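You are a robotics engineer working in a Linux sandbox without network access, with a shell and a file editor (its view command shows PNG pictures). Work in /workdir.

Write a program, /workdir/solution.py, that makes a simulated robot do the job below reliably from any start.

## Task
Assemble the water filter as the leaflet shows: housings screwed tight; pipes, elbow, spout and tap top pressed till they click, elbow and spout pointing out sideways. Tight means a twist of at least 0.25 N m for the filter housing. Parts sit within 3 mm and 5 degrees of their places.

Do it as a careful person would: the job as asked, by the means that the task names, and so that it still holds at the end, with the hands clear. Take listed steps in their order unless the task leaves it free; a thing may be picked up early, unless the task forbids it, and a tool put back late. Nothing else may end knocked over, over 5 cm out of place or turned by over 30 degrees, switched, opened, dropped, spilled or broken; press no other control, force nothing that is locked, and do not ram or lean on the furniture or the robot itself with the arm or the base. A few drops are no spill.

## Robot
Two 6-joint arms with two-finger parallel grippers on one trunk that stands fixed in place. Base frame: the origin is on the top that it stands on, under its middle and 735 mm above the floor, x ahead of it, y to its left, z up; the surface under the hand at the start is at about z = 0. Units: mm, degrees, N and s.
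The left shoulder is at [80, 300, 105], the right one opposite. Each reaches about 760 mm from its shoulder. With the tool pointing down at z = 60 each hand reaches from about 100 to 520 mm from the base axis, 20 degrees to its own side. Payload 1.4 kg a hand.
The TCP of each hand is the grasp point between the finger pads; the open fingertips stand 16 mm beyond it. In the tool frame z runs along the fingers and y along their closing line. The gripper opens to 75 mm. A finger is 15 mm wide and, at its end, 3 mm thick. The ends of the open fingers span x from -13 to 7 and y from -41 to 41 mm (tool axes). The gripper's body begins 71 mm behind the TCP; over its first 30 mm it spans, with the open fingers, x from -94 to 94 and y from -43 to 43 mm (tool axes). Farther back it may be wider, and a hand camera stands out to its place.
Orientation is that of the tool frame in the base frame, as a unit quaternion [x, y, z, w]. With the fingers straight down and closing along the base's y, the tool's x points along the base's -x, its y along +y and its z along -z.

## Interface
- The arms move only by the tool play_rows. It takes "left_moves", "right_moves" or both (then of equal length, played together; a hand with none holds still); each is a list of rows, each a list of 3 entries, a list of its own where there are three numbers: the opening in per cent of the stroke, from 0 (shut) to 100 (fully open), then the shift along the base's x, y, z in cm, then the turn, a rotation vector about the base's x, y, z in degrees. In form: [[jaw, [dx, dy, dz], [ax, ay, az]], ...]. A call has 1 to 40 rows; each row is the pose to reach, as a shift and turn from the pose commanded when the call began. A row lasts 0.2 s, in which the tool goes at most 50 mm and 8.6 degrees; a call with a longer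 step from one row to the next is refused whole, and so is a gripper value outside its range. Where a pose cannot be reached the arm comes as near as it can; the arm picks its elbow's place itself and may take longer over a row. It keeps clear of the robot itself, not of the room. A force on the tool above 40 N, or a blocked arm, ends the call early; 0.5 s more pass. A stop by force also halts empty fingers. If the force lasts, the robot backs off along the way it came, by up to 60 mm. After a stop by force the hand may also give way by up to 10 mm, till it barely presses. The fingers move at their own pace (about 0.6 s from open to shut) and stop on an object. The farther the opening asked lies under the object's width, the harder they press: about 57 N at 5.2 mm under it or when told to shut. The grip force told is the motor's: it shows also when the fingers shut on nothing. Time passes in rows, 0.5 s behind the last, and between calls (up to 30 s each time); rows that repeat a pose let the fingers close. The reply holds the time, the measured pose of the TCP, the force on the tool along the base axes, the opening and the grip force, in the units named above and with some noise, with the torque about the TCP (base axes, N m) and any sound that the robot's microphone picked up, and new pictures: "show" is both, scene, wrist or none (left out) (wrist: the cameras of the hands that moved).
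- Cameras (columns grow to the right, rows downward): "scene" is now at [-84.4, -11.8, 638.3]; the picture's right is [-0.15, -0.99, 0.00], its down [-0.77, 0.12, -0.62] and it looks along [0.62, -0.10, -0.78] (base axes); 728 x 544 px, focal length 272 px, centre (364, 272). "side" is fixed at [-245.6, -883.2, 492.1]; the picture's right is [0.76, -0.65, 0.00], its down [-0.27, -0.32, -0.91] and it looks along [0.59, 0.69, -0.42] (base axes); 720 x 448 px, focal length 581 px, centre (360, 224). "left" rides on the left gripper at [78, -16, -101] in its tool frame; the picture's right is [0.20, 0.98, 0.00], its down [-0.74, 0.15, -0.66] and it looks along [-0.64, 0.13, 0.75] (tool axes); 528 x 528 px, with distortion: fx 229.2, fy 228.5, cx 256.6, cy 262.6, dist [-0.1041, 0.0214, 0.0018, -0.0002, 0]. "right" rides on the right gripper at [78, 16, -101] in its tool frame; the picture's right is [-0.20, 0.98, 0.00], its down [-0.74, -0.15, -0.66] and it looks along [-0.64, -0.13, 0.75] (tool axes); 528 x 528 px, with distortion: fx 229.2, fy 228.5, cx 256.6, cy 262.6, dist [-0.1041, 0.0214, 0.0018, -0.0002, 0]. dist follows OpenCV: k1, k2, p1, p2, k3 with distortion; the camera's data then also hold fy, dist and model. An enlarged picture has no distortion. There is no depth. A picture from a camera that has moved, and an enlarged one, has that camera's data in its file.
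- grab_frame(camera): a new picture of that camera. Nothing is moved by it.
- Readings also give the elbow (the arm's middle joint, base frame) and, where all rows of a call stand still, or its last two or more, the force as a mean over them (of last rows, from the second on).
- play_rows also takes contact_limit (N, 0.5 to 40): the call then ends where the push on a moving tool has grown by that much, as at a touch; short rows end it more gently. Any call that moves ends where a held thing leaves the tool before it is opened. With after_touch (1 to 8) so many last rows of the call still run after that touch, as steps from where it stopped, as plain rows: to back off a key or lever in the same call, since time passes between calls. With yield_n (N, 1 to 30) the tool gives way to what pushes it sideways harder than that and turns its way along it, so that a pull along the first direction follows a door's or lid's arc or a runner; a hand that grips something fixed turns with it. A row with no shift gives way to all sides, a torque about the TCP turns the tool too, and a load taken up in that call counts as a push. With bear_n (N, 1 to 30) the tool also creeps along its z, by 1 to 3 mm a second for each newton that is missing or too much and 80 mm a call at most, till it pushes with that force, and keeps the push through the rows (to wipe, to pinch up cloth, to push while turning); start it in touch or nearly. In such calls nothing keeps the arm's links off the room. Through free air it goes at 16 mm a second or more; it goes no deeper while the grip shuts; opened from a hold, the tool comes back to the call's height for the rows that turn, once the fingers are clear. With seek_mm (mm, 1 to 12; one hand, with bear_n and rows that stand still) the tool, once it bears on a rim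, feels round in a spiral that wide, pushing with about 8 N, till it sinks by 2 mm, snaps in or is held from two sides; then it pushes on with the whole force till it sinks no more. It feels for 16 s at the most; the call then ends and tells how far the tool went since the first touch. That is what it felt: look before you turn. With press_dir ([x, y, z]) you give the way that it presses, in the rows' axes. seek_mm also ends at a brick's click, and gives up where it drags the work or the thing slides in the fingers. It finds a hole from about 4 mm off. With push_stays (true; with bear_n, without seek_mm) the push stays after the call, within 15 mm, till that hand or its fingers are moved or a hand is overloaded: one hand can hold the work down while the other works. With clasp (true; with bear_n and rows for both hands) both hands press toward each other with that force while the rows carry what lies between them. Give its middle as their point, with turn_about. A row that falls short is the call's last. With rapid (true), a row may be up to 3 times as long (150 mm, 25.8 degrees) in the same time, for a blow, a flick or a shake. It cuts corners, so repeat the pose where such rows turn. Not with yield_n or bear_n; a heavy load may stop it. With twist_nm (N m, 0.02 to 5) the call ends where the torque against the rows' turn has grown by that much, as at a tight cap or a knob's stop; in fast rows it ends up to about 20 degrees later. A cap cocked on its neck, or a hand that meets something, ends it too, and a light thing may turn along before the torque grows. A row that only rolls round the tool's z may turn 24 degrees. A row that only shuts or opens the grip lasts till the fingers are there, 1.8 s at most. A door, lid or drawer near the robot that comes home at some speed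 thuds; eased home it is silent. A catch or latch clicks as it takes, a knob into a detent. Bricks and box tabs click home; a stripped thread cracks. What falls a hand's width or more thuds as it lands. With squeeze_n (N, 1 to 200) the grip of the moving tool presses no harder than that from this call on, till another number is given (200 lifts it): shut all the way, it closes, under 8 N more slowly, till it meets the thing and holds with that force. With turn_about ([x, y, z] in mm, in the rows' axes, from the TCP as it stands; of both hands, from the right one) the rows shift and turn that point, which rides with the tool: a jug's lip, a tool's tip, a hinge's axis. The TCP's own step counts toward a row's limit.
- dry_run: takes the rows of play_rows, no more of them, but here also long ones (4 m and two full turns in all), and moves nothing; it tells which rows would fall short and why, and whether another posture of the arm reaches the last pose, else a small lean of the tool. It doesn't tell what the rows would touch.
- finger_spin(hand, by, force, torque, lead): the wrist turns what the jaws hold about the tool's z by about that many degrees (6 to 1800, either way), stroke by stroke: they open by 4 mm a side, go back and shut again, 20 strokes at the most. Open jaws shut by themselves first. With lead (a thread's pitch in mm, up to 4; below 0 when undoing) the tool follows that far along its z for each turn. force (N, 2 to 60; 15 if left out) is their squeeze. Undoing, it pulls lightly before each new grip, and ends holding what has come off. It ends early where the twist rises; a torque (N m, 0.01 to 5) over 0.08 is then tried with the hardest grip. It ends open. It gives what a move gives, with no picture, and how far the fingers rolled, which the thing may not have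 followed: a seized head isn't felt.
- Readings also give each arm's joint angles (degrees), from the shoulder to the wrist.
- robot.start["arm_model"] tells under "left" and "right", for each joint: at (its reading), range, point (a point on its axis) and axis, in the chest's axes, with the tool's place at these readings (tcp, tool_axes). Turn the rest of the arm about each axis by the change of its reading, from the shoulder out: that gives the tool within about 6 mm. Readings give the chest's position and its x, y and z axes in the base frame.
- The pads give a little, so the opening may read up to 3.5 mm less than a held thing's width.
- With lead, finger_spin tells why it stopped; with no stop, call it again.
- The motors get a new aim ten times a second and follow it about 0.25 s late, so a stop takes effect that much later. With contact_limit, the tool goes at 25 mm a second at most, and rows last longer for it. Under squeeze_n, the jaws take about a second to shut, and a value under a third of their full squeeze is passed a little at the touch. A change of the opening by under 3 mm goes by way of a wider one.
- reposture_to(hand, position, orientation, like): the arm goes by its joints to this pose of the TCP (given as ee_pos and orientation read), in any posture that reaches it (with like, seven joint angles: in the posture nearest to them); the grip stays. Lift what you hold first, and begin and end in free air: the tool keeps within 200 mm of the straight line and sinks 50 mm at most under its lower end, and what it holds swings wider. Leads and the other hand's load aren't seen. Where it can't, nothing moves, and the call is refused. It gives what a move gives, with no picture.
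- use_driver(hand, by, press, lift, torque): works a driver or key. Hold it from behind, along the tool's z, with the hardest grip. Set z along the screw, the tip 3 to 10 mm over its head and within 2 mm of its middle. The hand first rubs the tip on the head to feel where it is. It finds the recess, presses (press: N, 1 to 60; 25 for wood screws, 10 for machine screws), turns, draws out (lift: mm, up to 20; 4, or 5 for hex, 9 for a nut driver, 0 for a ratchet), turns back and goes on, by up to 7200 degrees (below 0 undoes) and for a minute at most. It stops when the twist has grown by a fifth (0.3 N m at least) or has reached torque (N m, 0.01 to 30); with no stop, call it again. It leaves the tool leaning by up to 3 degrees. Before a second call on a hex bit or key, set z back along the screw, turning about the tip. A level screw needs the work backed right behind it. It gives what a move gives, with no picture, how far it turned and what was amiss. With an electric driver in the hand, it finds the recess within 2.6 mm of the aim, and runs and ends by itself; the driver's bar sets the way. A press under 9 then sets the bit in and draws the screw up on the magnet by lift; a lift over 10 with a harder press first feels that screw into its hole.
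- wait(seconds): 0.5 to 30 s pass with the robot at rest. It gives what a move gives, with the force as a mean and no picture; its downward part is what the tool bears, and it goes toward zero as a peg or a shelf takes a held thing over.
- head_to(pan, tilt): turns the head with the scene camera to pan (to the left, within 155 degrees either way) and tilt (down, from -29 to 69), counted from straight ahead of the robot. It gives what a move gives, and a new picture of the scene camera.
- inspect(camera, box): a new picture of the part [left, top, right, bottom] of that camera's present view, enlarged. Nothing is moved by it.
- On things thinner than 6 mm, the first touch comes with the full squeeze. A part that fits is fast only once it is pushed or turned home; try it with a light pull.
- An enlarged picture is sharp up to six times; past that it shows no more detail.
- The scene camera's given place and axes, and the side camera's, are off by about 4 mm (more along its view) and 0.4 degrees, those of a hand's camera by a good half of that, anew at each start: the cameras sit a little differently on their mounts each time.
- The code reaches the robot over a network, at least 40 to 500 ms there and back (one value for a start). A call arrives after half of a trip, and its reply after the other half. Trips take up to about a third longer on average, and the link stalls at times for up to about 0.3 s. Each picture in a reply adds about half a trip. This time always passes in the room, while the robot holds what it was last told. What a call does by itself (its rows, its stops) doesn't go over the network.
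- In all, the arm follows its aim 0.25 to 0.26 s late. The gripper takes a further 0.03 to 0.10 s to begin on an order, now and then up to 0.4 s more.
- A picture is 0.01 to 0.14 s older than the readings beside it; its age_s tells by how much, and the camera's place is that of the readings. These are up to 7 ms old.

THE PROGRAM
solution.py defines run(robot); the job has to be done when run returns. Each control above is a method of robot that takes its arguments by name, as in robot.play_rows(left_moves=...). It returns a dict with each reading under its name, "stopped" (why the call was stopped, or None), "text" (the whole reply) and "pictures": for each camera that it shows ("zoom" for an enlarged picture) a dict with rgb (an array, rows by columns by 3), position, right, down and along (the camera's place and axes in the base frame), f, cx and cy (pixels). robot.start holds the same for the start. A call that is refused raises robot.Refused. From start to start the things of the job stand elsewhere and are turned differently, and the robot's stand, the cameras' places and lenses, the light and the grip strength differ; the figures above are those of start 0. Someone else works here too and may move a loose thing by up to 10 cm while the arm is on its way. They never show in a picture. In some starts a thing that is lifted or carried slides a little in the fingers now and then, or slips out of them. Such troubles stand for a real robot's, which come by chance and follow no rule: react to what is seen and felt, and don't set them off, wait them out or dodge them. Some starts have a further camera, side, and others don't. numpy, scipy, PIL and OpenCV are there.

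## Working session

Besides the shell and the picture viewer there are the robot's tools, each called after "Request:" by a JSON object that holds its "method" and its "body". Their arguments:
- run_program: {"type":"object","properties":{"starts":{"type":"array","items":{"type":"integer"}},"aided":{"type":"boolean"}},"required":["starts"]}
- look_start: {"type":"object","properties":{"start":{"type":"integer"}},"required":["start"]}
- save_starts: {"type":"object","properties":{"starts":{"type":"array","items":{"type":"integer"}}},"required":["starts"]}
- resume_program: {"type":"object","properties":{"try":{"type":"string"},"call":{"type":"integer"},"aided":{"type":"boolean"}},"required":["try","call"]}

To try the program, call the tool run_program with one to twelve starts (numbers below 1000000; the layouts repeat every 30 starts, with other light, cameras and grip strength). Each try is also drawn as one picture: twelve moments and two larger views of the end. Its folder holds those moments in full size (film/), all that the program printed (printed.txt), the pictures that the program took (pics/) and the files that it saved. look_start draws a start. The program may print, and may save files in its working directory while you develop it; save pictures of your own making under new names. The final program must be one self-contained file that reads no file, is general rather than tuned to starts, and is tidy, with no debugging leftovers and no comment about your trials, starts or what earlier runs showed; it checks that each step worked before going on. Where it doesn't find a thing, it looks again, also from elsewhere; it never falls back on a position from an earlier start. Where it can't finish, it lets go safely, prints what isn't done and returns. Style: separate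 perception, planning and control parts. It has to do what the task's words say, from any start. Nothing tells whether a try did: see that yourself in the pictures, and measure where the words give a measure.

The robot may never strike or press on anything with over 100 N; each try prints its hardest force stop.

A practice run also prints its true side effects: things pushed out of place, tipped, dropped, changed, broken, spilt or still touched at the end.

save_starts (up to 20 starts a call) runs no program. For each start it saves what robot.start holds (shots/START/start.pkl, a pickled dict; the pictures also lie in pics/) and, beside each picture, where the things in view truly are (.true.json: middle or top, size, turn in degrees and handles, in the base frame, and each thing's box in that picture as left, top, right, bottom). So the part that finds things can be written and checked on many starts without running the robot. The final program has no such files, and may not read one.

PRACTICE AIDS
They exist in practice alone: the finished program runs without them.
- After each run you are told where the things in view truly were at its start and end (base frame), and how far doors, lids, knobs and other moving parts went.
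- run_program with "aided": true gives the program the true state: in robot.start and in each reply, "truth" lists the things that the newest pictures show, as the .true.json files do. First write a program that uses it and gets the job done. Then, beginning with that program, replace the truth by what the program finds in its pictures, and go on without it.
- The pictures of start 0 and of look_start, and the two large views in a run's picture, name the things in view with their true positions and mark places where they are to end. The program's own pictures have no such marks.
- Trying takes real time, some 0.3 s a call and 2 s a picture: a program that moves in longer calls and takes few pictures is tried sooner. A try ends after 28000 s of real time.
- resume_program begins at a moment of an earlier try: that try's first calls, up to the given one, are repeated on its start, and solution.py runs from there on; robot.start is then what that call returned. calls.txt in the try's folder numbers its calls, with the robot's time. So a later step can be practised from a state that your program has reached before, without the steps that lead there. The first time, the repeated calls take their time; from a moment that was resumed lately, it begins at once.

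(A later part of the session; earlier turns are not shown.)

```bash
cd /workdir && cat src/s85_hands.py
```

```text
from s80_eyes import *  #DEV

# ======================================================================================
# CONTROL, THE SKILLS: moving about, taking, seating, pressing and screwing.
# ======================================================================================

# Where a part is tried, in millimetres from where its place is seen, one try after the other.
TRIES = [np.zeros(3)] * 3 + list(1.1 * circle(np.eye(3), 4)[[0, 2, 1, 3]])


class Misfit(Trouble):
    """A part does not go into its place the way it is held."""


class Hands:
    """Both arms at work. One part at most is held: held is the part, grip its pose in the camera's frame."""

    def __init__(self, robot):
        self.calibration, self.random = Calibration(), np.random.default_rng(0)
        self.arms = {hand: Arm(robot, hand, self.calibration) for hand in HANDS}
        self.eyes = Eyes(robot, self.arms, self.calibration)
        self.sightings = dict.fromkeys(HANDS, 0)
        self.held = self.holder = self.grip = self.width = self.back = self.place = None

    @property
    def world(self):
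        return self.eyes.world

    # ---- moving about ----

    def pathfinder(self, arm, opening=None):
        load = apply(self.grip_in_tool(), self.held.kind.hull) if arm is self.holder else np.zeros((0, 3))
        opening = arm.width if opening is None else max(opening, arm.width)
        return Pathfinder(Surroundings(self.world, self.arms, arm.hand), opening, load, self.random)

    def go(self, arm, q, opening=None):
        """Moves an arm through free air, with the other one out of the way."""
        if q is not PARKED:
            self.park(self.arms[other(arm.hand)])
        path = self.pathfinder(arm, opening).path(arm.q, q)
        if path is None:
            raise Trouble(f"there is no free way for the {arm.hand} arm")
        arm.travel(path, opening)

    def park(self, arm):
        if np.abs(arm.q - PARKED).max() > 4 * DEG:
            self.go(arm, PARKED)

    def rise(self):
        """From the starting posture to the parked one, before anything is known of the table."""
        for arm in self.arms.values():
            raised = arm.q.copy()
            raised[1] = -15 * DEG
            arm.travel([raised, PARKED])
            arm.synchronise(PARKED)

    def calibrate(self, arm):
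        """Once for each arm: looks at the base from the postures that teach the most about the arm."""
        calibration, world, hand = self.calibration, self.world, arm.hand
        while self.sightings[hand] < 6:
            aim = apply(world.base, np.array([self.random.uniform(-60, 60), 0.0, 20.0]))
            distances = (270, 360) if self.sightings[hand] < 2 else (220, 330)
            postures = self.pathfinder(arm).viewpoints(aim, distances, world.screens(base=False), 40.0)[0][:30]
            worth = [-np.linalg.slogdet(calibration.expect(hand, (q, np.zeros(6)), aim)[1])[1] - 1.5 * np.abs(q - arm.q).max()
                     for q in postures]
            self.sightings[hand] += 1
            if worth:
                self.go(arm, postures[np.argmax(worth)])
                if not self.eyes.sight_base(arm, self.eyes.wrist_view(arm)):
                    self.sightings[hand] -= 0.75
                    raise Trouble("the base is not where it was")

    def nearest_arm(self, point):
        return min(self.arms.values(), key=lambda arm: norm(ARM_FOOT[arm.hand] - point) - 150.0 * (self.sightings[arm.hand] > 5))

    def view_from_elsewhere(self, arm, point, screens):
        """Brings the hand's camera to where it sees a point from a new side."""
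        self.calibrate(arm)
        for distances in ((150, 220), (190, 330)):
            postures, eyes = self.pathfinder(arm).viewpoints(point, distances, screens, 30.0)
            if len(postures):
                break
        else:
            raise Trouble("there is no place to look from")
        novelty = angle_between(eyes - point, apply(arm.tool, CAMERA_AT[arm.hand]) - point)
        self.go(arm, postures[np.argmax(np.minimum(novelty, 50 * DEG) - 0.3 * np.abs(postures - arm.q).max(1))])

    def search(self, survey, wanted):
        """Looks with the hands' cameras where the head sees badly, till the wanted parts are found."""
        while wanted() and survey.worth_while():
            aim = survey.next_aim()
            arm = self.nearest_arm(aim)
            self.calibrate(arm)
            postures, eyes = self.pathfinder(arm).viewpoints(aim, (200, 300), [], 50.0)
            if len(postures):
                self.go(arm, postures[survey.best_eye(aim, eyes[:25])])
                view = self.eyes.wrist_view(arm, aim, 170.0)
                survey.seen(view)
                Finder([view], self.world, survey.on_base).add_missing()
                log("  search", aim, "missing", [k.name for k in missing_parts(self.world)], show("search", view, [Outline(view, p.kind.shape, p.T, self.world.screens([p]), 6) for p in self.world.loose()]), now())  #DEV

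    # ---- taking and leaving ----

    def grip_in_tool(self):
        return self.calibration.mount(self.holder.hand) @ self.grip

    def held_pose(self):
        return self.holder.camera_frame @ self.grip

    def tool_for(self, T):
        """The tool's pose that brings the held part to T."""
        return T @ inverse(self.grip_in_tool())

    def holding(self):
        return self.holder.hand, inverse(self.grip_in_tool()), self.width, self.back

    def approach(self, part, leg, place):
        """Looks at the part from close by and plans anew, till the hand stands before the grasp of the plan."""
        for _ in range(4):
            arm = self.arms[leg.hand]
            self.calibrate(arm)
            stand_off = leg.source @ leg.T @ shift(z=-leg.back)
            log("  leg", leg.hand, leg.cost, "final" if leg.final else "stop", "tilt", round(angle_between(stand_off[:3, 2], -EZ) / DEG), ">", round(angle_between((leg.target @ leg.T)[:3, 2], -EZ) / DEG), "w", leg.width, "at", part.middle, now())  #DEV
            with self.shunning(leg.source @ leg.T):
                self.go(arm, arm.joints_for(stand_off), float(opening_for(leg.width)))
            if not self.eyes.sight_part(arm, part):
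                self.view_from_elsewhere(arm, part.middle, self.world.screens([part]))
                if not self.eyes.sight_part(arm, part):
                    self.world.parts.remove(part)
                    self.world.refuted.append((part.kind, part.middle))
                    raise Trouble(f"the {part.kind.name} is not where it was")
            leg = Router(self.world, self.arms, part, place, favour=(arm.hand, arm.q)).best()
            if leg is None:
                raise Trouble(f"the {part.kind.name} cannot be brought to its place")
            if leg.hand == arm.hand and row_load(arm.tool, leg.source @ leg.T @ shift(z=-leg.back)) < 2.2:
                break
        return leg

    @contextlib.contextmanager
    def shunning(self, tool):
        """If what is done within goes wrong, later plans keep away from this pose of the tool."""
        try:
            yield
        except Trouble:
            self.world.shunned.append(tool)
            raise

    def reach(self, arm, grasp, back, opening):
        """Puts the open fingers round a thing."""
        grasp, brushing = Surroundings(self.world, self.arms, arm.hand).above_floor(grasp, opening)
        stand_off = grasp @ shift(z=-back)
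        if row_load(arm.tool, stand_off) > 0.3 or abs(opening - arm.opening) > 2.0:
            self.go(arm, arm.joints_for(stand_off), opening)
        miss = arm.home_in(grasp, -back * grasp[:3, 2], not brushing)
        if 1.8 < norm(miss[:3]) < 7.0 and not brushing:
            miss = arm.glide(grasp, -10.0 * grasp[:3, 2])
        if norm(miss[:3]) > 4.0:
            arm.slide(stand_off)
            raise Trouble("the fingers met something on their way")

    def close(self, arm, width, back):
        """Shuts the fingers on a thing of a known width."""
        opening = arm.opening
        arm.grip(0.0)
        log("   gripped", arm.width, "of", width)  #DEV
        if not -4.5 < arm.width - width < 3.0:
            arm.grip(opening)
            arm.slide(arm.tool @ shift(z=-back))
            raise Trouble("the fingers did not close on the part")

    def pick(self, part, leg):
        arm = self.arms[leg.hand]
        with self.shunning(leg.source @ leg.T):
            self.reach(arm, leg.source @ leg.T, leg.back, float(opening_for(leg.width)))
            self.close(arm, leg.width, leg.back)
            grip = inverse(arm.tool) @ leg.source
            grip[1, 3] = inverse(leg.T)[1, 3]
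            self.held, self.holder, self.width, self.back, part.held = part, arm, leg.width, leg.back, True
            self.grip, arm.heard = inverse(self.calibration.mount(arm.hand)) @ grip, []
            arm.slide(lifted(arm.tool, leg.lift), 90.0)
            self.look_at_held(FRESH_GRIP)

    def check_held(self):
        """Gives the held part up for lost if the fingers have shut on nothing."""
        if self.held is not None and self.holder.width < 0.4 * self.width:
            log("  LOST", self.held.kind.name, self.holder.width)  #DEV
            self.world.parts.remove(self.held)
            self.held = self.holder = self.place = None
        return self.held is not None

    def look_at_held(self, looseness, radius=None):
        arm, kind = self.holder, self.held.kind
        if not self.check_held():
            raise Trouble(f"the {kind.name} has slipped out of the fingers")
        centre = apply(self.held_pose(), kind.shape.middle * (0.5 if radius else 1.0))
        view = self.eyes.wrist_view(arm, centre, radius or kind.shape.reach + 20.0)
        grip = self.eyes.sight_held(arm, view, kind, self.grip, looseness)
        if grip is None:
            raise Trouble(f"the {kind.name} is not to be seen in the fingers")
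        self.grip = grip
        return view

    def seems_held(self, looseness):
        """Looks at the held part. Returns whether it was seen."""
        with contextlib.suppress(Trouble):
            return self.look_at_held(looseness) is not None
        return False

    def let_go(self):
        arm, part = self.holder, self.held
        arm.relax()
        part.T = self.held_pose()
        part.T = self.world.settled(part) if part.place is None else self.world.base @ part.place
        self.held, self.holder, self.place, part.held = None, None, None, False
        arm.grip(float(opening_for(self.width)))
        arm.slide(arm.tool @ shift(z=-self.back), 90.0)

    def put_down(self, leg):
        arm = self.holder
        self.go(arm, arm.joints_for(self.tool_for(lifted(leg.target, leg.rise))))
        if not self.seems_held(FRESH_GRIP) and self.held is None:
            raise Trouble("the part has slipped out of the fingers")
        around = Surroundings(self.world, self.arms, arm.hand)
        arm.home_in(around.above_floor(self.tool_for(leg.target), opening_for(self.width))[0], 0.7 * leg.rise, False)
        self.let_go()

    # ---- seating ----

    def offset(self):
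        """Where the held part's mouth is, from its place and in the base's axes."""
        return apply(inverse(self.world.base), self.held_pose()[:3, 3]) - self.place[:3, 3]

    def over_place(self, height, aside=np.zeros(3)):
        return self.tool_for(self.world.base @ lifted(self.place, aside + height * EZ))

    def look_at_place(self, looseness):
        """Sees the held part and its place in one picture."""
        world, kind = self.world, self.held.kind
        view = self.look_at_held(looseness, 85.0)
        screens = [kind.shape.opaque.moved(self.held_pose())]
        if not self.eyes.sight_base(self.holder, view, screens):
            raise Trouble("the base is not where it was")
        for below in world.standing():
            if kind is GUIDE and below.kind in (SEDIMENT, CARBON, RESIN) and below.place is not None and norm(below.place[:2, 3] - self.place[:2, 3]) < 5.0:
                share, T = self.eyes.sight_near(view, below, (1.2, 1.2, 0.6), 0.5, screens=screens)
                top = apply(inverse(world.base) @ T, 90.5 * EZ)
                log("   support", share, top - below.place[:3, 3], show("support", view, [Outline(view, below.kind.shape, T, screens)]))  #DEV
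                if share > 0.3:
                    self.place = pose(self.place[:3, :3], top)
        log("  at", self.offset())  #DEV
        around = Surroundings(world, self.arms, self.holder.hand, slack=3.0)
        tools = np.array([self.over_place(height) for height in (0.0 if kind.finish == "click" else kind.drop, kind.entry + 13.0)])
        if around.solve(tools)[1].min() < 2.0 * DEG or around.hand_gaps(tools, self.width).min() < -0.5:
            raise Trouble(f"the {kind.name} has moved in the fingers")

    def seat(self, leg):
        """Lowers the held part into its place on the base; at the end of its route, a part that clicks is pressed home."""
        arm, kind = self.holder, self.held.kind
        upright = kind.twins[-1] if leg.target[2, 2] < 0 else np.eye(4)
        self.place, self.grip = inverse(self.world.base) @ leg.target @ upright, self.grip @ upright
        # A spare socket may stand higher than the part's own.
        entry = kind.entry + (0.0 if leg.final else 3.0)
        self.go(arm, arm.joints_for(self.over_place(kind.hover + entry - kind.entry)))
        self.look_at_place(FRESH_GRIP)
        if kind is HOUSING:
            arm.glide(self.over_place(kind.hover - 3.0), 5.0 * EZ)
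            arm.slide(self.over_place(entry + 14.0))
        for aside in TRIES:
            arm.glide(self.over_place(entry + 5.0, aside), 8.0 * EZ)
            self.look_at_place(KNOWN_GRIP)
            arm.glide(self.over_place(kind.entry - 3.5, aside), (entry - kind.entry + 9.0) * EZ, free=False)
            self.calibration.loosen_base((0.7, 0.7, 0.2), (0.1, 0.1, 0.2))
            log("  entered", self.offset(), "of", kind.entry)  #DEV
            for _ in range(2):
                astray = (aside - self.offset()) * (1.0, 1.0, 0.0)
                if self.offset()[2] > kind.entry - 2.5 and norm(astray) < 4.0:
                    self.push(3.5, 1.0, astray)
            if self.offset()[2] < kind.entry - 2.5 and (self.press() if leg.final and kind.finish == "click" else self.sink()):
                return
            self.withdraw(entry + 11.0)
        raise Misfit(f"the {kind.name} does not go in")

    def withdraw(self, height):
        """Takes the held part straight up to a height over its place."""
        self.holder.relax()
        self.holder.slide(lifted(self.holder.tool, (height - self.offset()[2]) * self.world.base[:3, 2]))

    def lower(self, height):
        if self.offset()[2] > height + 1.5:
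            self.holder.slide(lifted(self.holder.tool, (height - self.offset()[2]) * self.world.base[:3, 2]), 25.0)
            log("  down", self.offset())  #DEV

    def push(self, force, depth, aside=np.zeros(3)):
        """Pushes the held part down with a force, following it by a depth, and sideways by a small shift.
        Returns how far it sank."""
        down, aside = -self.world.base[:3, 2], self.world.base[:3, :3] @ aside
        load, step = force * down + aside * min(1.0, 1.5 / (norm(aside) + 1e-9)), depth * down + aside
        step = self.holder.bear(np.r_[load, 0, 0, 0], self.held_pose()[:3, 3], np.r_[step, 0, 0, 0])
        log("  push", force, self.offset(), "read", np.array(self.holder.reply[self.holder.hand + "_wrist_force"]), self.holder.width)  #DEV
        return step[:3] @ down

    def sink(self):
        """Takes a part that has entered its place as far down as it goes easily. Returns whether that is far enough."""
        kind = self.held.kind
        self.lower({HOUSING: kind.drop - 2.0, GUIDE: 1.0}.get(kind, kind.drop - 0.5 if kind.finish else 0.0))
        for _ in range(8):
            if self.offset()[2] < kind.drop + (-1.0 if kind is HOUSING else 1.0) or self.push(5.0, 1.5) < 0.5:
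                break
        return self.offset()[2] < kind.drop + 1.0

    def press(self):
        """Presses a part that has entered its place. Returns whether it clicked."""
        self.lower(1.0)
        for force in (5.0, 9.0, 14.0, 20.0, 26.0):
            if not self.clicked():
                self.push(force, np.clip(self.offset()[2], 0.5, 2.0))
        return self.clicked()

    def clicked(self):
        return [sound for sound in self.holder.heard if sound in ("snap", "click", "pop")][-1:] in (["snap"], ["click"])

    # ---- screwing ----

    def screw(self, part):
        """Turns a housing clockwise, stroke by stroke, till it is tight."""
        stroke = Stroke(self.world, self.arms, part)
        if stroke.cost >= NEVER:
            raise Trouble("no hand can turn the housing")
        arm = self.arms[stroke.hand]
        log("  stroke", stroke.hand, stroke.cost, stroke.angle / DEG, "tilt", angle_between(stroke.T[:3, 2], -EZ) / DEG, "z", stroke.T[2, 3])  #DEV
        self.calibrate(arm)
        self.go(arm, arm.joints_for(part.T @ stroke.T @ shift(z=-stroke.back)), FULL_OPENING)
        if not self.eyes.sight_base(arm, self.eyes.wrist_view(arm, part.middle, 110.0)):
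            raise Trouble("the base is not where it was")
        frame, full = part.T, THREAD_TURNS * 2 * math.pi
        with self.shunning(frame @ stroke.T):
            self.reach(arm, frame @ stroke.T, stroke.back, FULL_OPENING)
            firm = False
            while not firm and part.wound < 1.4 * full:
                self.close(arm, stroke.width, stroke.back)
                start = arm.tool
                firm, angle = self.wind(arm, frame, stroke.angle, full - part.wound)
                part.wound += angle
                frame = recentred(frame, start, arm.tool)
                log("  wound", part.wound / DEG, firm, "axis", frame[:3, 3] - part.T[:3, 3], now())  #DEV
                arm.grip(FULL_OPENING)
                arm.follow(frame @ turn(2, np.linspace(-angle, 0.0, 3 + int(abs(angle) / (7 * DEG)))[1:]) @ stroke.T)
            self.calibration.loosen_base((3.0, 3.0, 0.3), (0.2, 0.2, 1.5))
            part.finished = firm and part.wound > 0.85 * full
            arm.slide(frame @ stroke.T @ shift(z=-stroke.back), 90.0)
            if not firm:
                part.place, part.wound = None, 0.0
            if not part.finished:
                raise Trouble("the housing jams before it is down" if firm else "the housing does not take the thread")

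    def wind(self, arm, frame, stroke, to_go):
        """Turns the gripped housing piece by piece, each from where the hand has truly got to, so as not to drag
        the base. to_go: the turn after which it should grow tight. Returns whether it is firm, and the turn made."""
        start, point, axis = arm.tool, apply(frame, 100.0 * EZ), frame[:3, 2]
        turned = lambda: -difference(arm.tool, start)[3:] @ axis
        for _ in range(20):
            before = turned()
            piece = min(stroke - before, np.clip(to_go - before - 10 * DEG, 14 * DEG, 42 * DEG))
            if piece < 4 * DEG:
                break
            angles = np.linspace(0.0, piece, 5 + int(piece / (14 * DEG)))[1:]
            moves = frame @ turn(2, -angles) @ shift(z=-THREAD_PITCH * angles / (2 * math.pi)) @ inverse(frame)
            try:
                signs = arm.follow(moves @ arm.tool, twist_nm=0.3)
                resisted = turned() < before + piece - 1.5 * DEG
                log("   turn", turned() / DEG, "lag", (before + piece - turned()) / DEG, "F", arm.load(point, signs), np.array(arm.reply[arm.hand + "_ft_torque"]), arm.width)  #DEV
            except Stopped:
                resisted = True
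            if resisted and self.stands_twist(arm, point, axis):
                return True, turned()
        return False, turned()

    def stands_twist(self, arm, point, axis):
        """Twists the gripped housing ever harder, to over twice what tight means. Returns whether it holds."""
        for twist in (0.3, 0.45, 0.6):
            step = arm.bear(np.r_[0, 0, 0, -twist * axis], point, np.r_[0, 0, 0, -0.3 * DEG * axis])
            log("   twist", twist, step[:3], step[3:] / DEG, np.array(arm.reply[arm.hand + "_ft_torque"]), arm.width)  #DEV
        arm.relax()
        return -step[3:] @ axis < 1.6 * DEG
```

```bash
cd /workdir && cat src/s90_job.py src/devlog.py exp/t2.py
```

```text
from s85_hands import *  #DEV

# ======================================================================================
# CONTROL, THE JOB: the leaflet's steps one after the other, and what to do when one goes wrong.
# ======================================================================================

TROUBLES_PER_STEP = 9
MOVES_PER_STEP = 26
HEAD_TILTS = (52.0, 45.0, 59.0)


class Job:
    def __init__(self, robot):
        self.hands = Hands(robot)
        self.arms, self.eyes = self.hands.arms, self.hands.eyes
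        self.robot = robot
        self.failed_seatings, self.trouble, self.last_stop = 0, None, None

    @property
    def world(self):
        return self.eyes.world

    def begin(self, head_tilt):
        self.hands.rise()
        self.eyes.survey(self.eyes.first_survey(head_tilt))
        self.attempt(self.hands.search, Survey(self.world, self.eyes.head, False), lambda: missing_parts(self.world))
        return True

    def attempt(self, action, *arguments):
        """Returns what the action returns, or None after trouble."""
        try:
            return action(*arguments)
        except (Trouble, self.robot.Refused) as trouble:
            log(" TROUBLE", trouble, now())  #DEV
            self.trouble = trouble
            return None

    def look_round(self):
        for arm in self.arms.values():
            self.hands.park(arm)
        self.eyes.survey(on_base=True)

    # ---- choosing what to carry ----

    def find(self, kind):
        """Searches till there is a loose part of a kind."""
        world = self.world
        if not world.loose(kind):
            self.look_round()
        for _ in range(2):
            self.hands.search(Survey(world, self.eyes.head, True), lambda: not world.loose(kind))
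            if world.loose(kind):
                return
            world.refuted = [entry for entry in world.refuted if entry[0] is not kind]
            world.parts = [part for part in world.parts if not part.doubtful]
            self.look_round()
        if not world.loose(kind):
            raise Trouble(f"no {kind.name} is to be found")

    def choose(self, kind, target):
        """The part to carry next, where to (None: out of the way), and the first leg."""
        world = self.world
        column = np.concatenate([apply(lifted(target, rise * EZ), kind.hull) for rise in (0.0, kind.hover / 2, kind.hover)])
        intruders = [part for part in world.loose() if part.solid().distance(column).min() < 1.0]
        if not intruders:
            self.find(kind)
        choices = [(part, target if part.kind is kind else None) for part in intruders[:1] or world.loose(kind)]
        routes = [(part, goal, Router(world, self.arms, part, goal).best()) for part, goal in choices]
        routes = [route for route in routes if route[2] is not None]
        if routes:
            return min(routes, key=lambda route: route[2].cost + 3.0 * route[0].doubtful)
        for part, goal in choices:
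            for blocker in blockers(world, self.arms, part, goal):
                leg = Router(world, self.arms, blocker, None).best()
                log("  blocker", blocker.kind.name, blocker.middle, leg is not None)  #DEV
                if leg is not None:
                    return blocker, None, leg
        for part, _ in choices:
            self.hands.view_from_elsewhere(self.hands.nearest_arm(part.middle), part.middle, world.screens([part]))
            if not self.eyes.sight_part(self.hands.nearest_arm(part.middle), part):
                world.parts.remove(part)
                world.refuted.append((part.kind, part.middle))
        raise Trouble(f"there is no way to bring the {kind.name} to its place")

    def onward(self, goal):
        """The next leg for the part in the hand, as it truly lies in the fingers."""
        hands, legs = self.hands, []
        router = lambda goal, slack: Router(self.world, self.arms, hands.held, goal, hands.holding(), slack=slack)
        for slack in (1.5, 3.0):
            legs += filter(None, [router(goal, slack).best()])
            if legs and (legs[-1].final or goal is None):
                return legs[-1]
        if legs or goal is not None:
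            return legs[0] if legs else self.onward(None)
        leg = router(None, 1.5).set_down_anyhow(hands.holder.hand)
        log("  anyhow", leg and leg.cost)  #DEV
        if leg is None:
            raise Trouble(f"there is nowhere to put the {hands.held.kind.name}")
        return leg

    # ---- one step of the leaflet ----

    def carry(self, kind, place):
        """Carries a part one leg nearer to the place."""
        hands, world = self.hands, self.world
        if hands.held is None:
            part, goal, leg = self.choose(kind, world.base @ place)
            if self.last_stop is not None and goal is not None and leg.cost > self.last_stop.cost - 2.0:
                world.shunned.append(self.last_stop.target @ self.last_stop.T)
            self.last_stop, self.failed_seatings = None, 0
            hands.pick(part, hands.approach(part, leg, goal))
        else:
            seen = hands.seems_held(SLIPPED_GRIP)
            goal = place if seen and hands.held.kind is kind and self.failed_seatings < 2 else None
        if not hands.check_held():
            raise Trouble(f"the {kind.name} has slipped out of the fingers")
        part, leg = hands.held, self.onward(None if goal is None else world.base @ place)
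        log("  onward", leg.cost, "final" if leg.final else "stop", leg.target[:3, 3], leg.target[2, :3])  #DEV
        self.failed_seatings += 1
        self.last_stop = None if leg.final or goal is None else leg
        with hands.shunning(leg.target @ leg.T):
            if not leg.seated:
                return hands.put_down(leg)
            hands.seat(leg)
        if leg.final:
            part.place = pose(hands.place[:3, :3], place[:3, 3])
        hands.let_go()

    def confirm(self, part):
        """Looks whether a part sits in its place, from a second side if need be. If not, it counts as loose again."""
        arm = min(self.arms.values(), key=lambda arm: norm(arm.tool[:3, 3] - part.middle))
        self.hands.calibration.loosen_base((1.5, 1.5, 0.3), (0.2, 0.2, 0.5))
        well, seen = self.eyes.sits_well(arm, part) if norm(arm.tool[:3, 3] - part.middle) < 200.0 else (False, None)
        if not well and part.kind.finish != "click":
            self.hands.view_from_elsewhere(arm, part.middle, self.world.screens([part]))
            well, seen = self.eyes.sits_well(arm, part)
        part.finished = well or part.kind.finish == "click"
        if not part.finished:
            part.place = None
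            if seen is None:
                self.world.parts.remove(part)
            else:
                part.T = seen
            raise Trouble(f"the {part.kind.name} does not sit in its place")

    def occupant(self, kind, place):
        return next((part for part in self.world.parts if part.kind is kind and part.place is not None
                     and norm(part.place[:3, 3] - place[:3, 3]) < 5.0), None)

    def advance(self, kind, place):
        """Does the next thing that a step needs."""
        part = self.occupant(kind, place)
        if part is None:
            self.carry(kind, place)
        elif kind is HOUSING:
            self.hands.screw(part)
        else:
            self.confirm(part)
        return True

    def recover(self):
        """After trouble: gets the hands clear, and takes stock."""
        hands = self.hands
        for arm in self.arms.values():
            arm.synchronise()
        if hands.check_held() and hands.place is not None and norm(hands.offset()[:2]) < 15.0 and hands.offset()[2] < hands.held.kind.hover:
            if hands.clicked():
                hands.held.place = hands.place
                hands.let_go()
            else:
                hands.withdraw(hands.held.kind.hover)
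        hands.place = None
        self.failed_seatings += isinstance(self.trouble, Misfit)
        self.look_round()
        return True

    def fit(self, kind, place):
        """Does one step of the leaflet. Returns whether it is done."""
        troubles, self.world.shunned, self.last_stop = 0, [], None
        for _ in range(MOVES_PER_STEP):
            if not self.attempt(self.advance, kind, place):
                troubles += 1
                self.attempt(self.recover)
            part = self.occupant(kind, place)
            if part is not None and part.finished:
                return True
            if troubles == TROUBLES_PER_STEP:
                break
        return False

    def leave(self):
        """Puts down what is held, and takes both hands out of the way."""
        hands = self.hands
        for _ in range(3):
            if hands.check_held():
                self.attempt(lambda: hands.put_down(self.onward(None)))
        if hands.held is not None:
            self.attempt(hands.let_go)
        for arm in self.arms.values():
            self.attempt(hands.park, arm)


def run(robot):
    job, left = Job(robot), list(STEPS)
    if any(job.attempt(job.begin, tilt) for tilt in HEAD_TILTS):
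        while left and job.fit(*left[0]):
            left.pop(0)
        job.leave()
    if left:
        print(f"Stopped because {job.trouble}. Not fitted: " + ", ".join(kind.name for kind, _ in left))
    else:
        print("The water filter is assembled.")
import numpy as np, cv2, time, os, pickle, resource
from PIL import Image
_F=[None,0,None]
def fmt(a):
    if isinstance(a,np.ndarray): return '['+' '.join(f'{v:.2f}' if abs(v)<10 else f'{v:.1f}' for v in a.ravel())+']'
    if isinstance(a,(float,np.floating)): return f'{a:.2f}'
    if isinstance(a,(list,tuple)): return '('+' '.join(fmt(x) for x in a)+')'
    return str(a)
def log(*a):
    if _F[0] is None: _F[0]=open('log.txt','w')
    print(*[fmt(x) for x in a],file=_F[0],flush=True)
def show(name,view,outlines):
    _F[1]+=1
    im=view.rgb.copy()
    for o in outlines:
        k=view.f[0]/o.view.f[0]
        for p,v in zip(o.pixels,o.support()):
            cv2.circle(im,tuple(np.round(((p+.5)*k-.5)*8).astype(int).tolist()),7,(0,255,0) if v>.4 else (255,0,255),-1,cv2.LINE_AA,3)
    cv2.putText(im,f'{_F[1]} {name}',(3,16),0,.55,(255,255,0),2)
    os.makedirs('dbg',exist_ok=True); Image.fromarray(im).save(f'dbg/{_F[1]:03d}.jpg',quality=85)
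    return f'#{_F[1]}'
class Tap:
    def __init__(self,robot,calls=0):
        self._r=robot; self.calls=calls; self.start=robot.start; self.Refused=robot.Refused; self.time=0.; self.deadline=1e9; self.truth=None; _F[2]=self
    def __getattr__(self,name):
        f=getattr(self._r,name)
        def call(**kw):
            if self.time>self.deadline and name=='inspect': raise TimeoutError()
            self.calls+=1
            r=f(**kw); self.time=r.get('time',self.time); self.truth=r.get('truth')
            if name not in('inspect','grab_frame','head_to'):
                extra=[l[:230] for l in r['text'].split('\n') if l.strip() and not l.startswith(('left_','right_','chest','head ','time','left joints allow','right joints allow','stops so far'))]
                if extra: log('   TEXT',self.calls,extra)
            return r
        return call
def now():
    t=_F[2]
    return f'[call {t.calls} t {t.time:.0f} cpu {time.process_time():.0f} mem {resource.getrusage(0).ru_maxrss//1024}]' if t else ''
def _named(g):
    out={}
    for k,v in g.items():
        if isinstance(v,type) and v.__module__==g['View'].__module__ or type(v).__name__ in('Kind','Shape','Block','Rods','Obstacles') or k=='PARKED': out[k]=v
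    return out
def checkpoint(job,g):
    if _F[2] is None: return
    ids={id(v):k for k,v in _named(g).items()}; ids[id(_F[2])]='robot'
    class P(pickle.Pickler):
        def persistent_id(s,o): return ids.get(id(o),'none' if type(o) is dict and o is getattr(job.eyes.head,'_made',None) else None)
    os.makedirs('ck',exist_ok=True)
    with open(f'ck/{_F[2].calls}.pkl','wb') as f: P(f).dump(job)
def restore(path,g,robot):
    names=_named(g); names['robot']=robot; names['none']={}
    class U(pickle.Unpickler):
        def persistent_load(s,k): return names[k]
    return U(open(path,'rb')).load()
import ctypes, fcntl, random, traceback
ctypes.CDLL('libc.so.6').mallopt(-3, 1 << 20)
_survey = Eyes.survey
def _locked(self, *a, **k):
    files = [open(f'/tmp/survey{i}.lock', 'w') for i in range(4)]
    for f in files:
        try: fcntl.flock(f, fcntl.LOCK_EX | fcntl.LOCK_NB); break
        except OSError: pass
    else: fcntl.flock(random.choice(files), fcntl.LOCK_EX)
    try: return _survey(self, *a, **k)
    finally: [f.close() for f in files]
Eyes.survey = _locked
def things(tap):
    t = tap.truth
    if t is None: return []
    if isinstance(t, dict): t = t.get('things', None) or sum([v['things'] if isinstance(v, dict) else v for v in t.values() if isinstance(v, (dict, list))], [])
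    return [e for e in t if isinstance(e, dict) and 'centre' in e]
def verdict(job, tap):
    seen = {}
    for x in (-130, 0, 135):
        job.eyes.scene_zoom(apply(job.world.base, np.array(list(itertools.product((x - 45, x + 45), (-70, 60), (0, 110))))))
        seen.update({(e['name'], tuple(e['centre'])): e for e in things(tap)})
    base = [e for e in seen.values() if e['name'] == 'filter base']
    if not base: return log('no truth', str(tap.truth)[:300])
    B = pose(position=base[0]['centre']) @ turn(2, base[0]['yaw'] * DEG)
    log('TRUTH base', base[0]['centre'], base[0]['yaw'], base[0]['tilt'], '|', ' | '.join(f"{e['name'].split()[-1][:5]} {apply(inverse(B), np.array(e['centre'])).round().astype(int).tolist()} y{wrap((e['yaw'] - base[0]['yaw']) * DEG) / DEG:.0f} t{e['tilt']}" for e in sorted(seen.values(), key=lambda e: e['name']) if e is not base[0]))
def run(robot):
    tap = Tap(robot); job = Job(tap); job.begin(52.0)
    steps(job, tap, ORDER)
def steps(job, tap, order):
    failed, t0 = [], tap.time
    for k in order:
        kind, place = STEPS[k]
        log("STEP", k, kind.name, now()); checkpoint(job, globals())
        tap.deadline = min(tap.time + (520 if kind in (HOUSING, ELBOW, SPOUT) or k == 0 else 300), t0 + 2500)
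        try: done = job.fit(kind, place)
        except TimeoutError: done = False
        except Exception: done = False; log(traceback.format_exc())
        if not done:
            failed.append(k); log("FAILED", k); tap.deadline = tap.time + 90
            try: job.leave()
            except Exception: log(traceback.format_exc()); break
            if len(failed) > 2 or tap.time > t0 + 2500: break
    tap.deadline = 1e9
    job.leave(); verdict(job, tap)
    log("END", now()); print('failed', failed, 'last', k)
ORDER=range(18)
```

```bash
cd /workdir; cat exp/ed.py exp/why.py exp/sl.sh; cat build.py
```

```text
def sub(f,a,b,n=1):
    f='/workdir/src/'+f if not f.startswith('/') else f
    s=open(f).read(); assert s.count(a)>=1,(f,a); open(f,'w').write(s.replace(a,b) if n==0 else s.replace(a,b,n))
def cut(f,a,b,new):
    f='/workdir/src/'+f if not f.startswith('/') else f
    s=open(f).read(); i=s.index(a); j=s.index(b,i) if b else len(s); open(f,'w').write(s[:i]+new+s[j:])
from ck import *
import glob
def at(run,step):
    for l in open(f'/workdir/runs/{run}/log.txt'):
        if l.startswith(f'STEP {step} '): call=l.split('[call ')[1].split()[0]
    job=load(f'{run}/ck/{call}.pkl')
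    for a in job.arms.values(): a.q=PARKED
    return job
def full(o):
    while not o.checked.all(): o.check(np.zeros(len(o.grasps)),400)
    return np.nonzero(o.cost<NEVER)[0]
def tilts(o,ok):
    if not len(ok): return ''
    t=angle_between(o.tool(ok)[:,:3,2],-EZ)/DEG
    return f'tilt {t.min():.0f}..{t.max():.0f} mincost {o.cost[ok].min():.1f}'
if __name__=='__main__':
    job=at(sys.argv[1],int(sys.argv[2])); W=job.world; kind,place=STEPS[int(sys.argv[2])]
    print('base',W.base[:3,3],math.atan2(W.base[1,0],W.base[0,0])/DEG,'place',(W.base@place)[:3,3],'yb',W.board[1,3])
    for p in W.loose(kind):
        print('part',p.middle,'up',p.T[2,:3]); R=Router(W,job.arms,p,W.base@place); print(route(R))
        for h in HANDS:
            for n,o in (('first',R.first[h]),('last',R.last[h])):
                ok=full(o); print('  ',h,n,len(o.cost),len(ok),tilts(o,ok))
#!/bin/bash
# sl.sh run_start step [pattern to drop]
awk -v k=$2 '/^STEP/{on=($2==k)} on' /workdir/runs/$1/log.txt | grep -vE "${3:-glide|tiles|   tilt}" | cut -c1-${W:-150}
"""python3 build.py dev|final : writes solution.py"""
import sys,glob,re
dev=sys.argv[1]=='dev'; out=[]
for f in sorted(glob.glob('/workdir/src/s[0-9]*.py')):
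    lines=open(f).read().split('\n')
    lines=[l for l in lines if not re.match(r'from s\d+_\w+ import \*',l)]
    if dev: lines=[("import sys; sys.path.insert(0,'/workdir/src'); "+l) if l.startswith('from devlog') else l for l in lines]
    else: lines=[l for l in lines if not l.rstrip().endswith('#DEV')]
    out.append('\n'.join(lines).strip('\n'))
text='\n\n\n'.join(out)+'\n'
if dev:
    text="import os\nfor _k in ('OMP','OPENBLAS'): os.environ[_k+'_NUM_THREADS']='1'\n"+text+"cv2.setNumThreads(1)\n"
    for extra in sys.argv[2:]: text+='\n'+open(extra).read()
compile(text,'solution.py','exec'); open('/workdir/solution.py','w').write(text); print(len(text.split('\n')),'lines')
```

```bash
cd /workdir && cat exp/surv2.py exp/dev.py exp/plan2.py | head -150; ls exp | tr '\n' ' '; ls runs | tail -30 | tr '\n' ' '
```

```text
from surv import *
NAMES={'seal ring':'red seal ring','top guide':'grey top guide','housing':'filter housing','link pipe':'blue link pipe','trim ring':'chrome trim ring'}
def picture(views,W,out):
    ims=[draw(v,[Outline(v,p.kind.shape,p.T,W.screens([p]),6) for p in W.parts]) for v in views]
    sheet([ims[i] for i in (1,3,5,7,0,2,4,6)],out,4,500)
if __name__=='__main__':
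  for s in map(int,sys.argv[1:]):
    wide,views,W,rough,corr=prepare(s); W.set_base(find_base(wide,views,W)); F=Finder(views,W); tr=truth(s); line=[]; t00=time.time()
    want=missing_parts(W); F.add_missing()
    for kind,n in want.items():
        got=W.loose(kind); cand=[t for t in tr if t['name']==NAMES.get(kind.name,kind.name)]
        o=[]
        for p in got:
            if cand:
                t=min(cand,key=lambda t:norm(p.middle-t['centre'])); tl=angle_between(p.T[:3,2],EZ)/DEG
                dt=min(abs(tl-t['tilt']),abs(180-tl-t['tilt'])) if kind is not PIPE and len(kind.twins)>1 else abs(tl-t['tilt'])
                o.append(f"{p.share:.2f}/{norm(p.middle-t['centre']):.0f}"+(f"/t{dt:.0f}" if dt>8 else ''))
            else: o.append(f"{p.share:.2f}")
        line.append(f"{kind.name.split()[0][:5]}[{' '.join(o+['MISS']*(n-len(got)))}]")
    print(s,' '.join(line),f'{time.time()-t00:.0f}s',flush=True)
    picture(views,W,f'v/s{s}.png'); pickle.dump((W.board,W.base,[(p.kind.name,p.T) for p in W.parts]),open(f'exp/world{s}.pkl','wb'))
import sys; sys.path.insert(0,'/workdir/src')
import json, pickle, glob
from s30_vision import *
from PIL import Image
def load(f):
    d=json.load(open(f.replace('.png','.json'))); d['rgb']=np.array(Image.open(f).convert('RGB')); return View(d)
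def draw(view,outlines,scale=1,box=None,img=None):
    im=cv2.resize(view.rgb,None,fx=scale,fy=scale,interpolation=cv2.INTER_CUBIC) if img is None else img
    for o in outlines:
        s=o.support()
        for p,v in zip(o.pixels,s):
            cv2.circle(im,tuple(np.round(((p+.5)*scale-.5)*8).astype(int).tolist()),8,(0,255,0) if v>.4 else (255,0,255),-1,cv2.LINE_AA,3)
    if box is not None:
        b=(np.array(box)*scale).astype(int).clip(0); im=im[b[1]:b[3],b[0]:b[2]]
    return im
def sheet(ims,out,cols,w):
    ims=[cv2.resize(i,(w,max(1,int(i.shape[0]*w/i.shape[1]))),interpolation=cv2.INTER_AREA if i.shape[1]>w else cv2.INTER_CUBIC) for i in ims]
    h=max(i.shape[0] for i in ims); M=np.zeros((h*((len(ims)+cols-1)//cols),w*cols,3),np.uint8)
    for k,i in enumerate(ims): M[(k//cols)*h:(k//cols)*h+i.shape[0],(k%cols)*w:(k%cols+1)*w]=i
    Image.fromarray(M).save(out)
"""closed-loop planning with noise on synthetic layouts: plan2.py step first count"""
from ck import *
K={k.name:k for k,_ in STEPS}
class A:
    def __init__(s,h): s.hand,s.q=h,PARKED
    def kinematics(s): return Kinematics(s.hand,np.eye(4),np.zeros(6))
def world(s):
    board,B,parts=pickle.load(open(f'/workdir/exp/world{s}.pkl','rb')); W=World(board); W.parts=[Part(K[n],T) for n,T in parts]; W.set_base(B); return W
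def on_floor(W,kind,R,xy):
    T=set_on_floor(kind,pose(R[:3,:3])@pose(position=-kind.shape.middle)); m=np.r_[xy,0.]
    return lifted(T,np.r_[xy,W.floor(m)])
def free(W,kind,T,without=(),gap=2.):
    P=apply(T,kind.hull); ob=Obstacles([s for s in W.obstacles(without).solids if s not in W.floors])
    return ob.gaps(P).min()>gap and np.ptp(W.floor(P))==0 and W.on_table(P).all()
def synth(seed,step):
    rng=np.random.default_rng(seed); W=world(seed%10); yb=W.board[1,3]; parts=W.parts; W.parts=[]
    if seed>=10:
        W.base=None
        while True:
            B=shift(rng.uniform(245,545),yb+rng.uniform(-80,100),48.7)@turn(2,rng.uniform(0,2*math.pi) if rng.random()<.6 else rng.choice([0,math.pi])+rng.normal()*.2)
            P=apply(B,np.array(list(itertools.product(np.linspace(-165,165,12),np.linspace(-70,70,6),(-25,0)))))
            if W.obstacles().gaps(P).min()>4: break
        W.set_base(B)
    todo=[k for k,_ in STEPS[step:]]
    for k,pl in STEPS[:step]:
        p=Part(k,W.base@pl); p.place=pl; W.parts.append(p)
    for k in todo:
        old=[p for p in parts if p.kind is k]
        if seed<10 and old: parts.remove(old[0]); W.parts.append(old[0]); continue
        for _ in range(999):
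            left=k in (SEDIMENT,CARBON,RESIN,GUIDE,HOUSING)
            xy=np.array([rng.uniform(135,545),yb+(rng.uniform(-30,500) if left else rng.uniform(-510,30))])
            rests=k.rests[:2] if k is ELBOW else k.rests
            T=on_floor(W,k,turn(2,rng.uniform(0,6.28))@rests[rng.integers(len(rests))],xy)
            if free(W,k,T): W.parts.append(Part(k,T)); break
    return W,rng
def simulate(W,rng,step,verbose=False):
    arms={h:A(h) for h in HANDS}; kind,place=STEPS[step]; d=''; last=None
    for n in range(9):
        choices=[(p,W.base@place) for p in W.loose(kind)]
        routes=[(p,Router(W,arms,p,g).best()) for p,g in choices]; routes=[r for r in routes if r[1] is not None]
        if not routes:
            for p,g in choices:
                for b in blockers(W,arms,p,g):
                    leg=Router(W,arms,b,None).best()
                    if leg is not None: routes=[(b,leg)]; d+='B:'+b.kind.name[:4]; break
                if routes: break
        if not routes:
            p=choices[0][0]
            return False,d+(' Xroute' if Router(W,arms,p,W.base@place).can_take() else ' Xtake')+f' {p.middle.round()} up{p.T[2,:3].round(1)} yb{W.board[1,3]:.0f}'
        p,leg=min(routes,key=lambda r:r[1].cost)
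        if last is not None and p.kind is kind and leg.cost>last.cost-2: W.shunned.append(last.target@last.T)
        if verbose and p.kind is kind: print(route(Router(W,arms,p,W.base@place)))
        tl=lambda T:angle_between((T@leg.T)[:3,2],-EZ)/DEG
        d+=f" {leg.hand[0].upper()}{leg.cost:.0f}({tl(leg.source):.0f}>{tl(leg.target):.0f}{'S'*leg.seated})"
        if leg.final: return True,d
        last=leg if p.kind is kind else None
        if leg.seated: p.T=leg.target@turn(2,rng.normal()*3*DEG); p.T=W.settled(p)
        else:
            m=apply(leg.target,p.kind.shape.middle)
            p.T=on_floor(W,p.kind,turn(2,rng.normal()*3*DEG)@p.kind.levelled(leg.target),m[:2]+rng.normal(size=2)*2)
    return False,d+' Xloop'
if __name__=='__main__':
    step,first,count=map(int,sys.argv[1:4]); bad=0; t0=time.time(); legs=[]
    for seed in range(first,first+count):
        W,rng=synth(seed,step); ok,d=simulate(W,rng,step,len(sys.argv)>4 and sys.argv[4]=='v'); bad+=not ok; legs.append(d.count('('))
        if not ok or legs[-1]>3 or len(sys.argv)>4: print(seed,f"base {W.base[:2,3].round()} yaw {math.atan2(W.base[1,0],W.base[0,0])/DEG:.0f}",d,flush=True)
    print(STEPS[step][0].name,'bad',bad,'of',count,'legs',np.bincount(legs),f'{time.time()-t0:.0f}s')
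__pycache__ basefit.pkl basefit.py basefit2.py basefit3.py ck.py dev.py dim2.py dims.py e1.py e2.py e3.py e4.py ed.py fix1.py fix2.py fix3.py fix4.py grip1.py kin0.py kin2.py kin3.py kinfit.py lint.py meas.py partfit.py plan1.py plan2.py plan3.py plan4.py plan5.py probe.py probe2.py probe3.py q1.py q2.py r1.py r2.py rest1.py sl.sh st1.py surv.py surv2.py t1.py t2.py t3.py top.py why.py why2.py world0.pkl world1.pkl world2.pkl world3.pkl world4.pkl world5.pkl world6.pkl world7.pkl world8.pkl world9.pkl 008_start5 008_start6 008_start7 008_start8 008_start9 009_start9 010_start2 010_start4 010_start7 011_start1 012_start2 012_start9 013_start2 013_start9 014_start0 014_start1 014_start2 014_start9 015_start0 015_start1 015_start15 015_start17 015_start2 015_start3 015_start4 015_start5 015_start6 015_start7 015_start8 015_start9 
```

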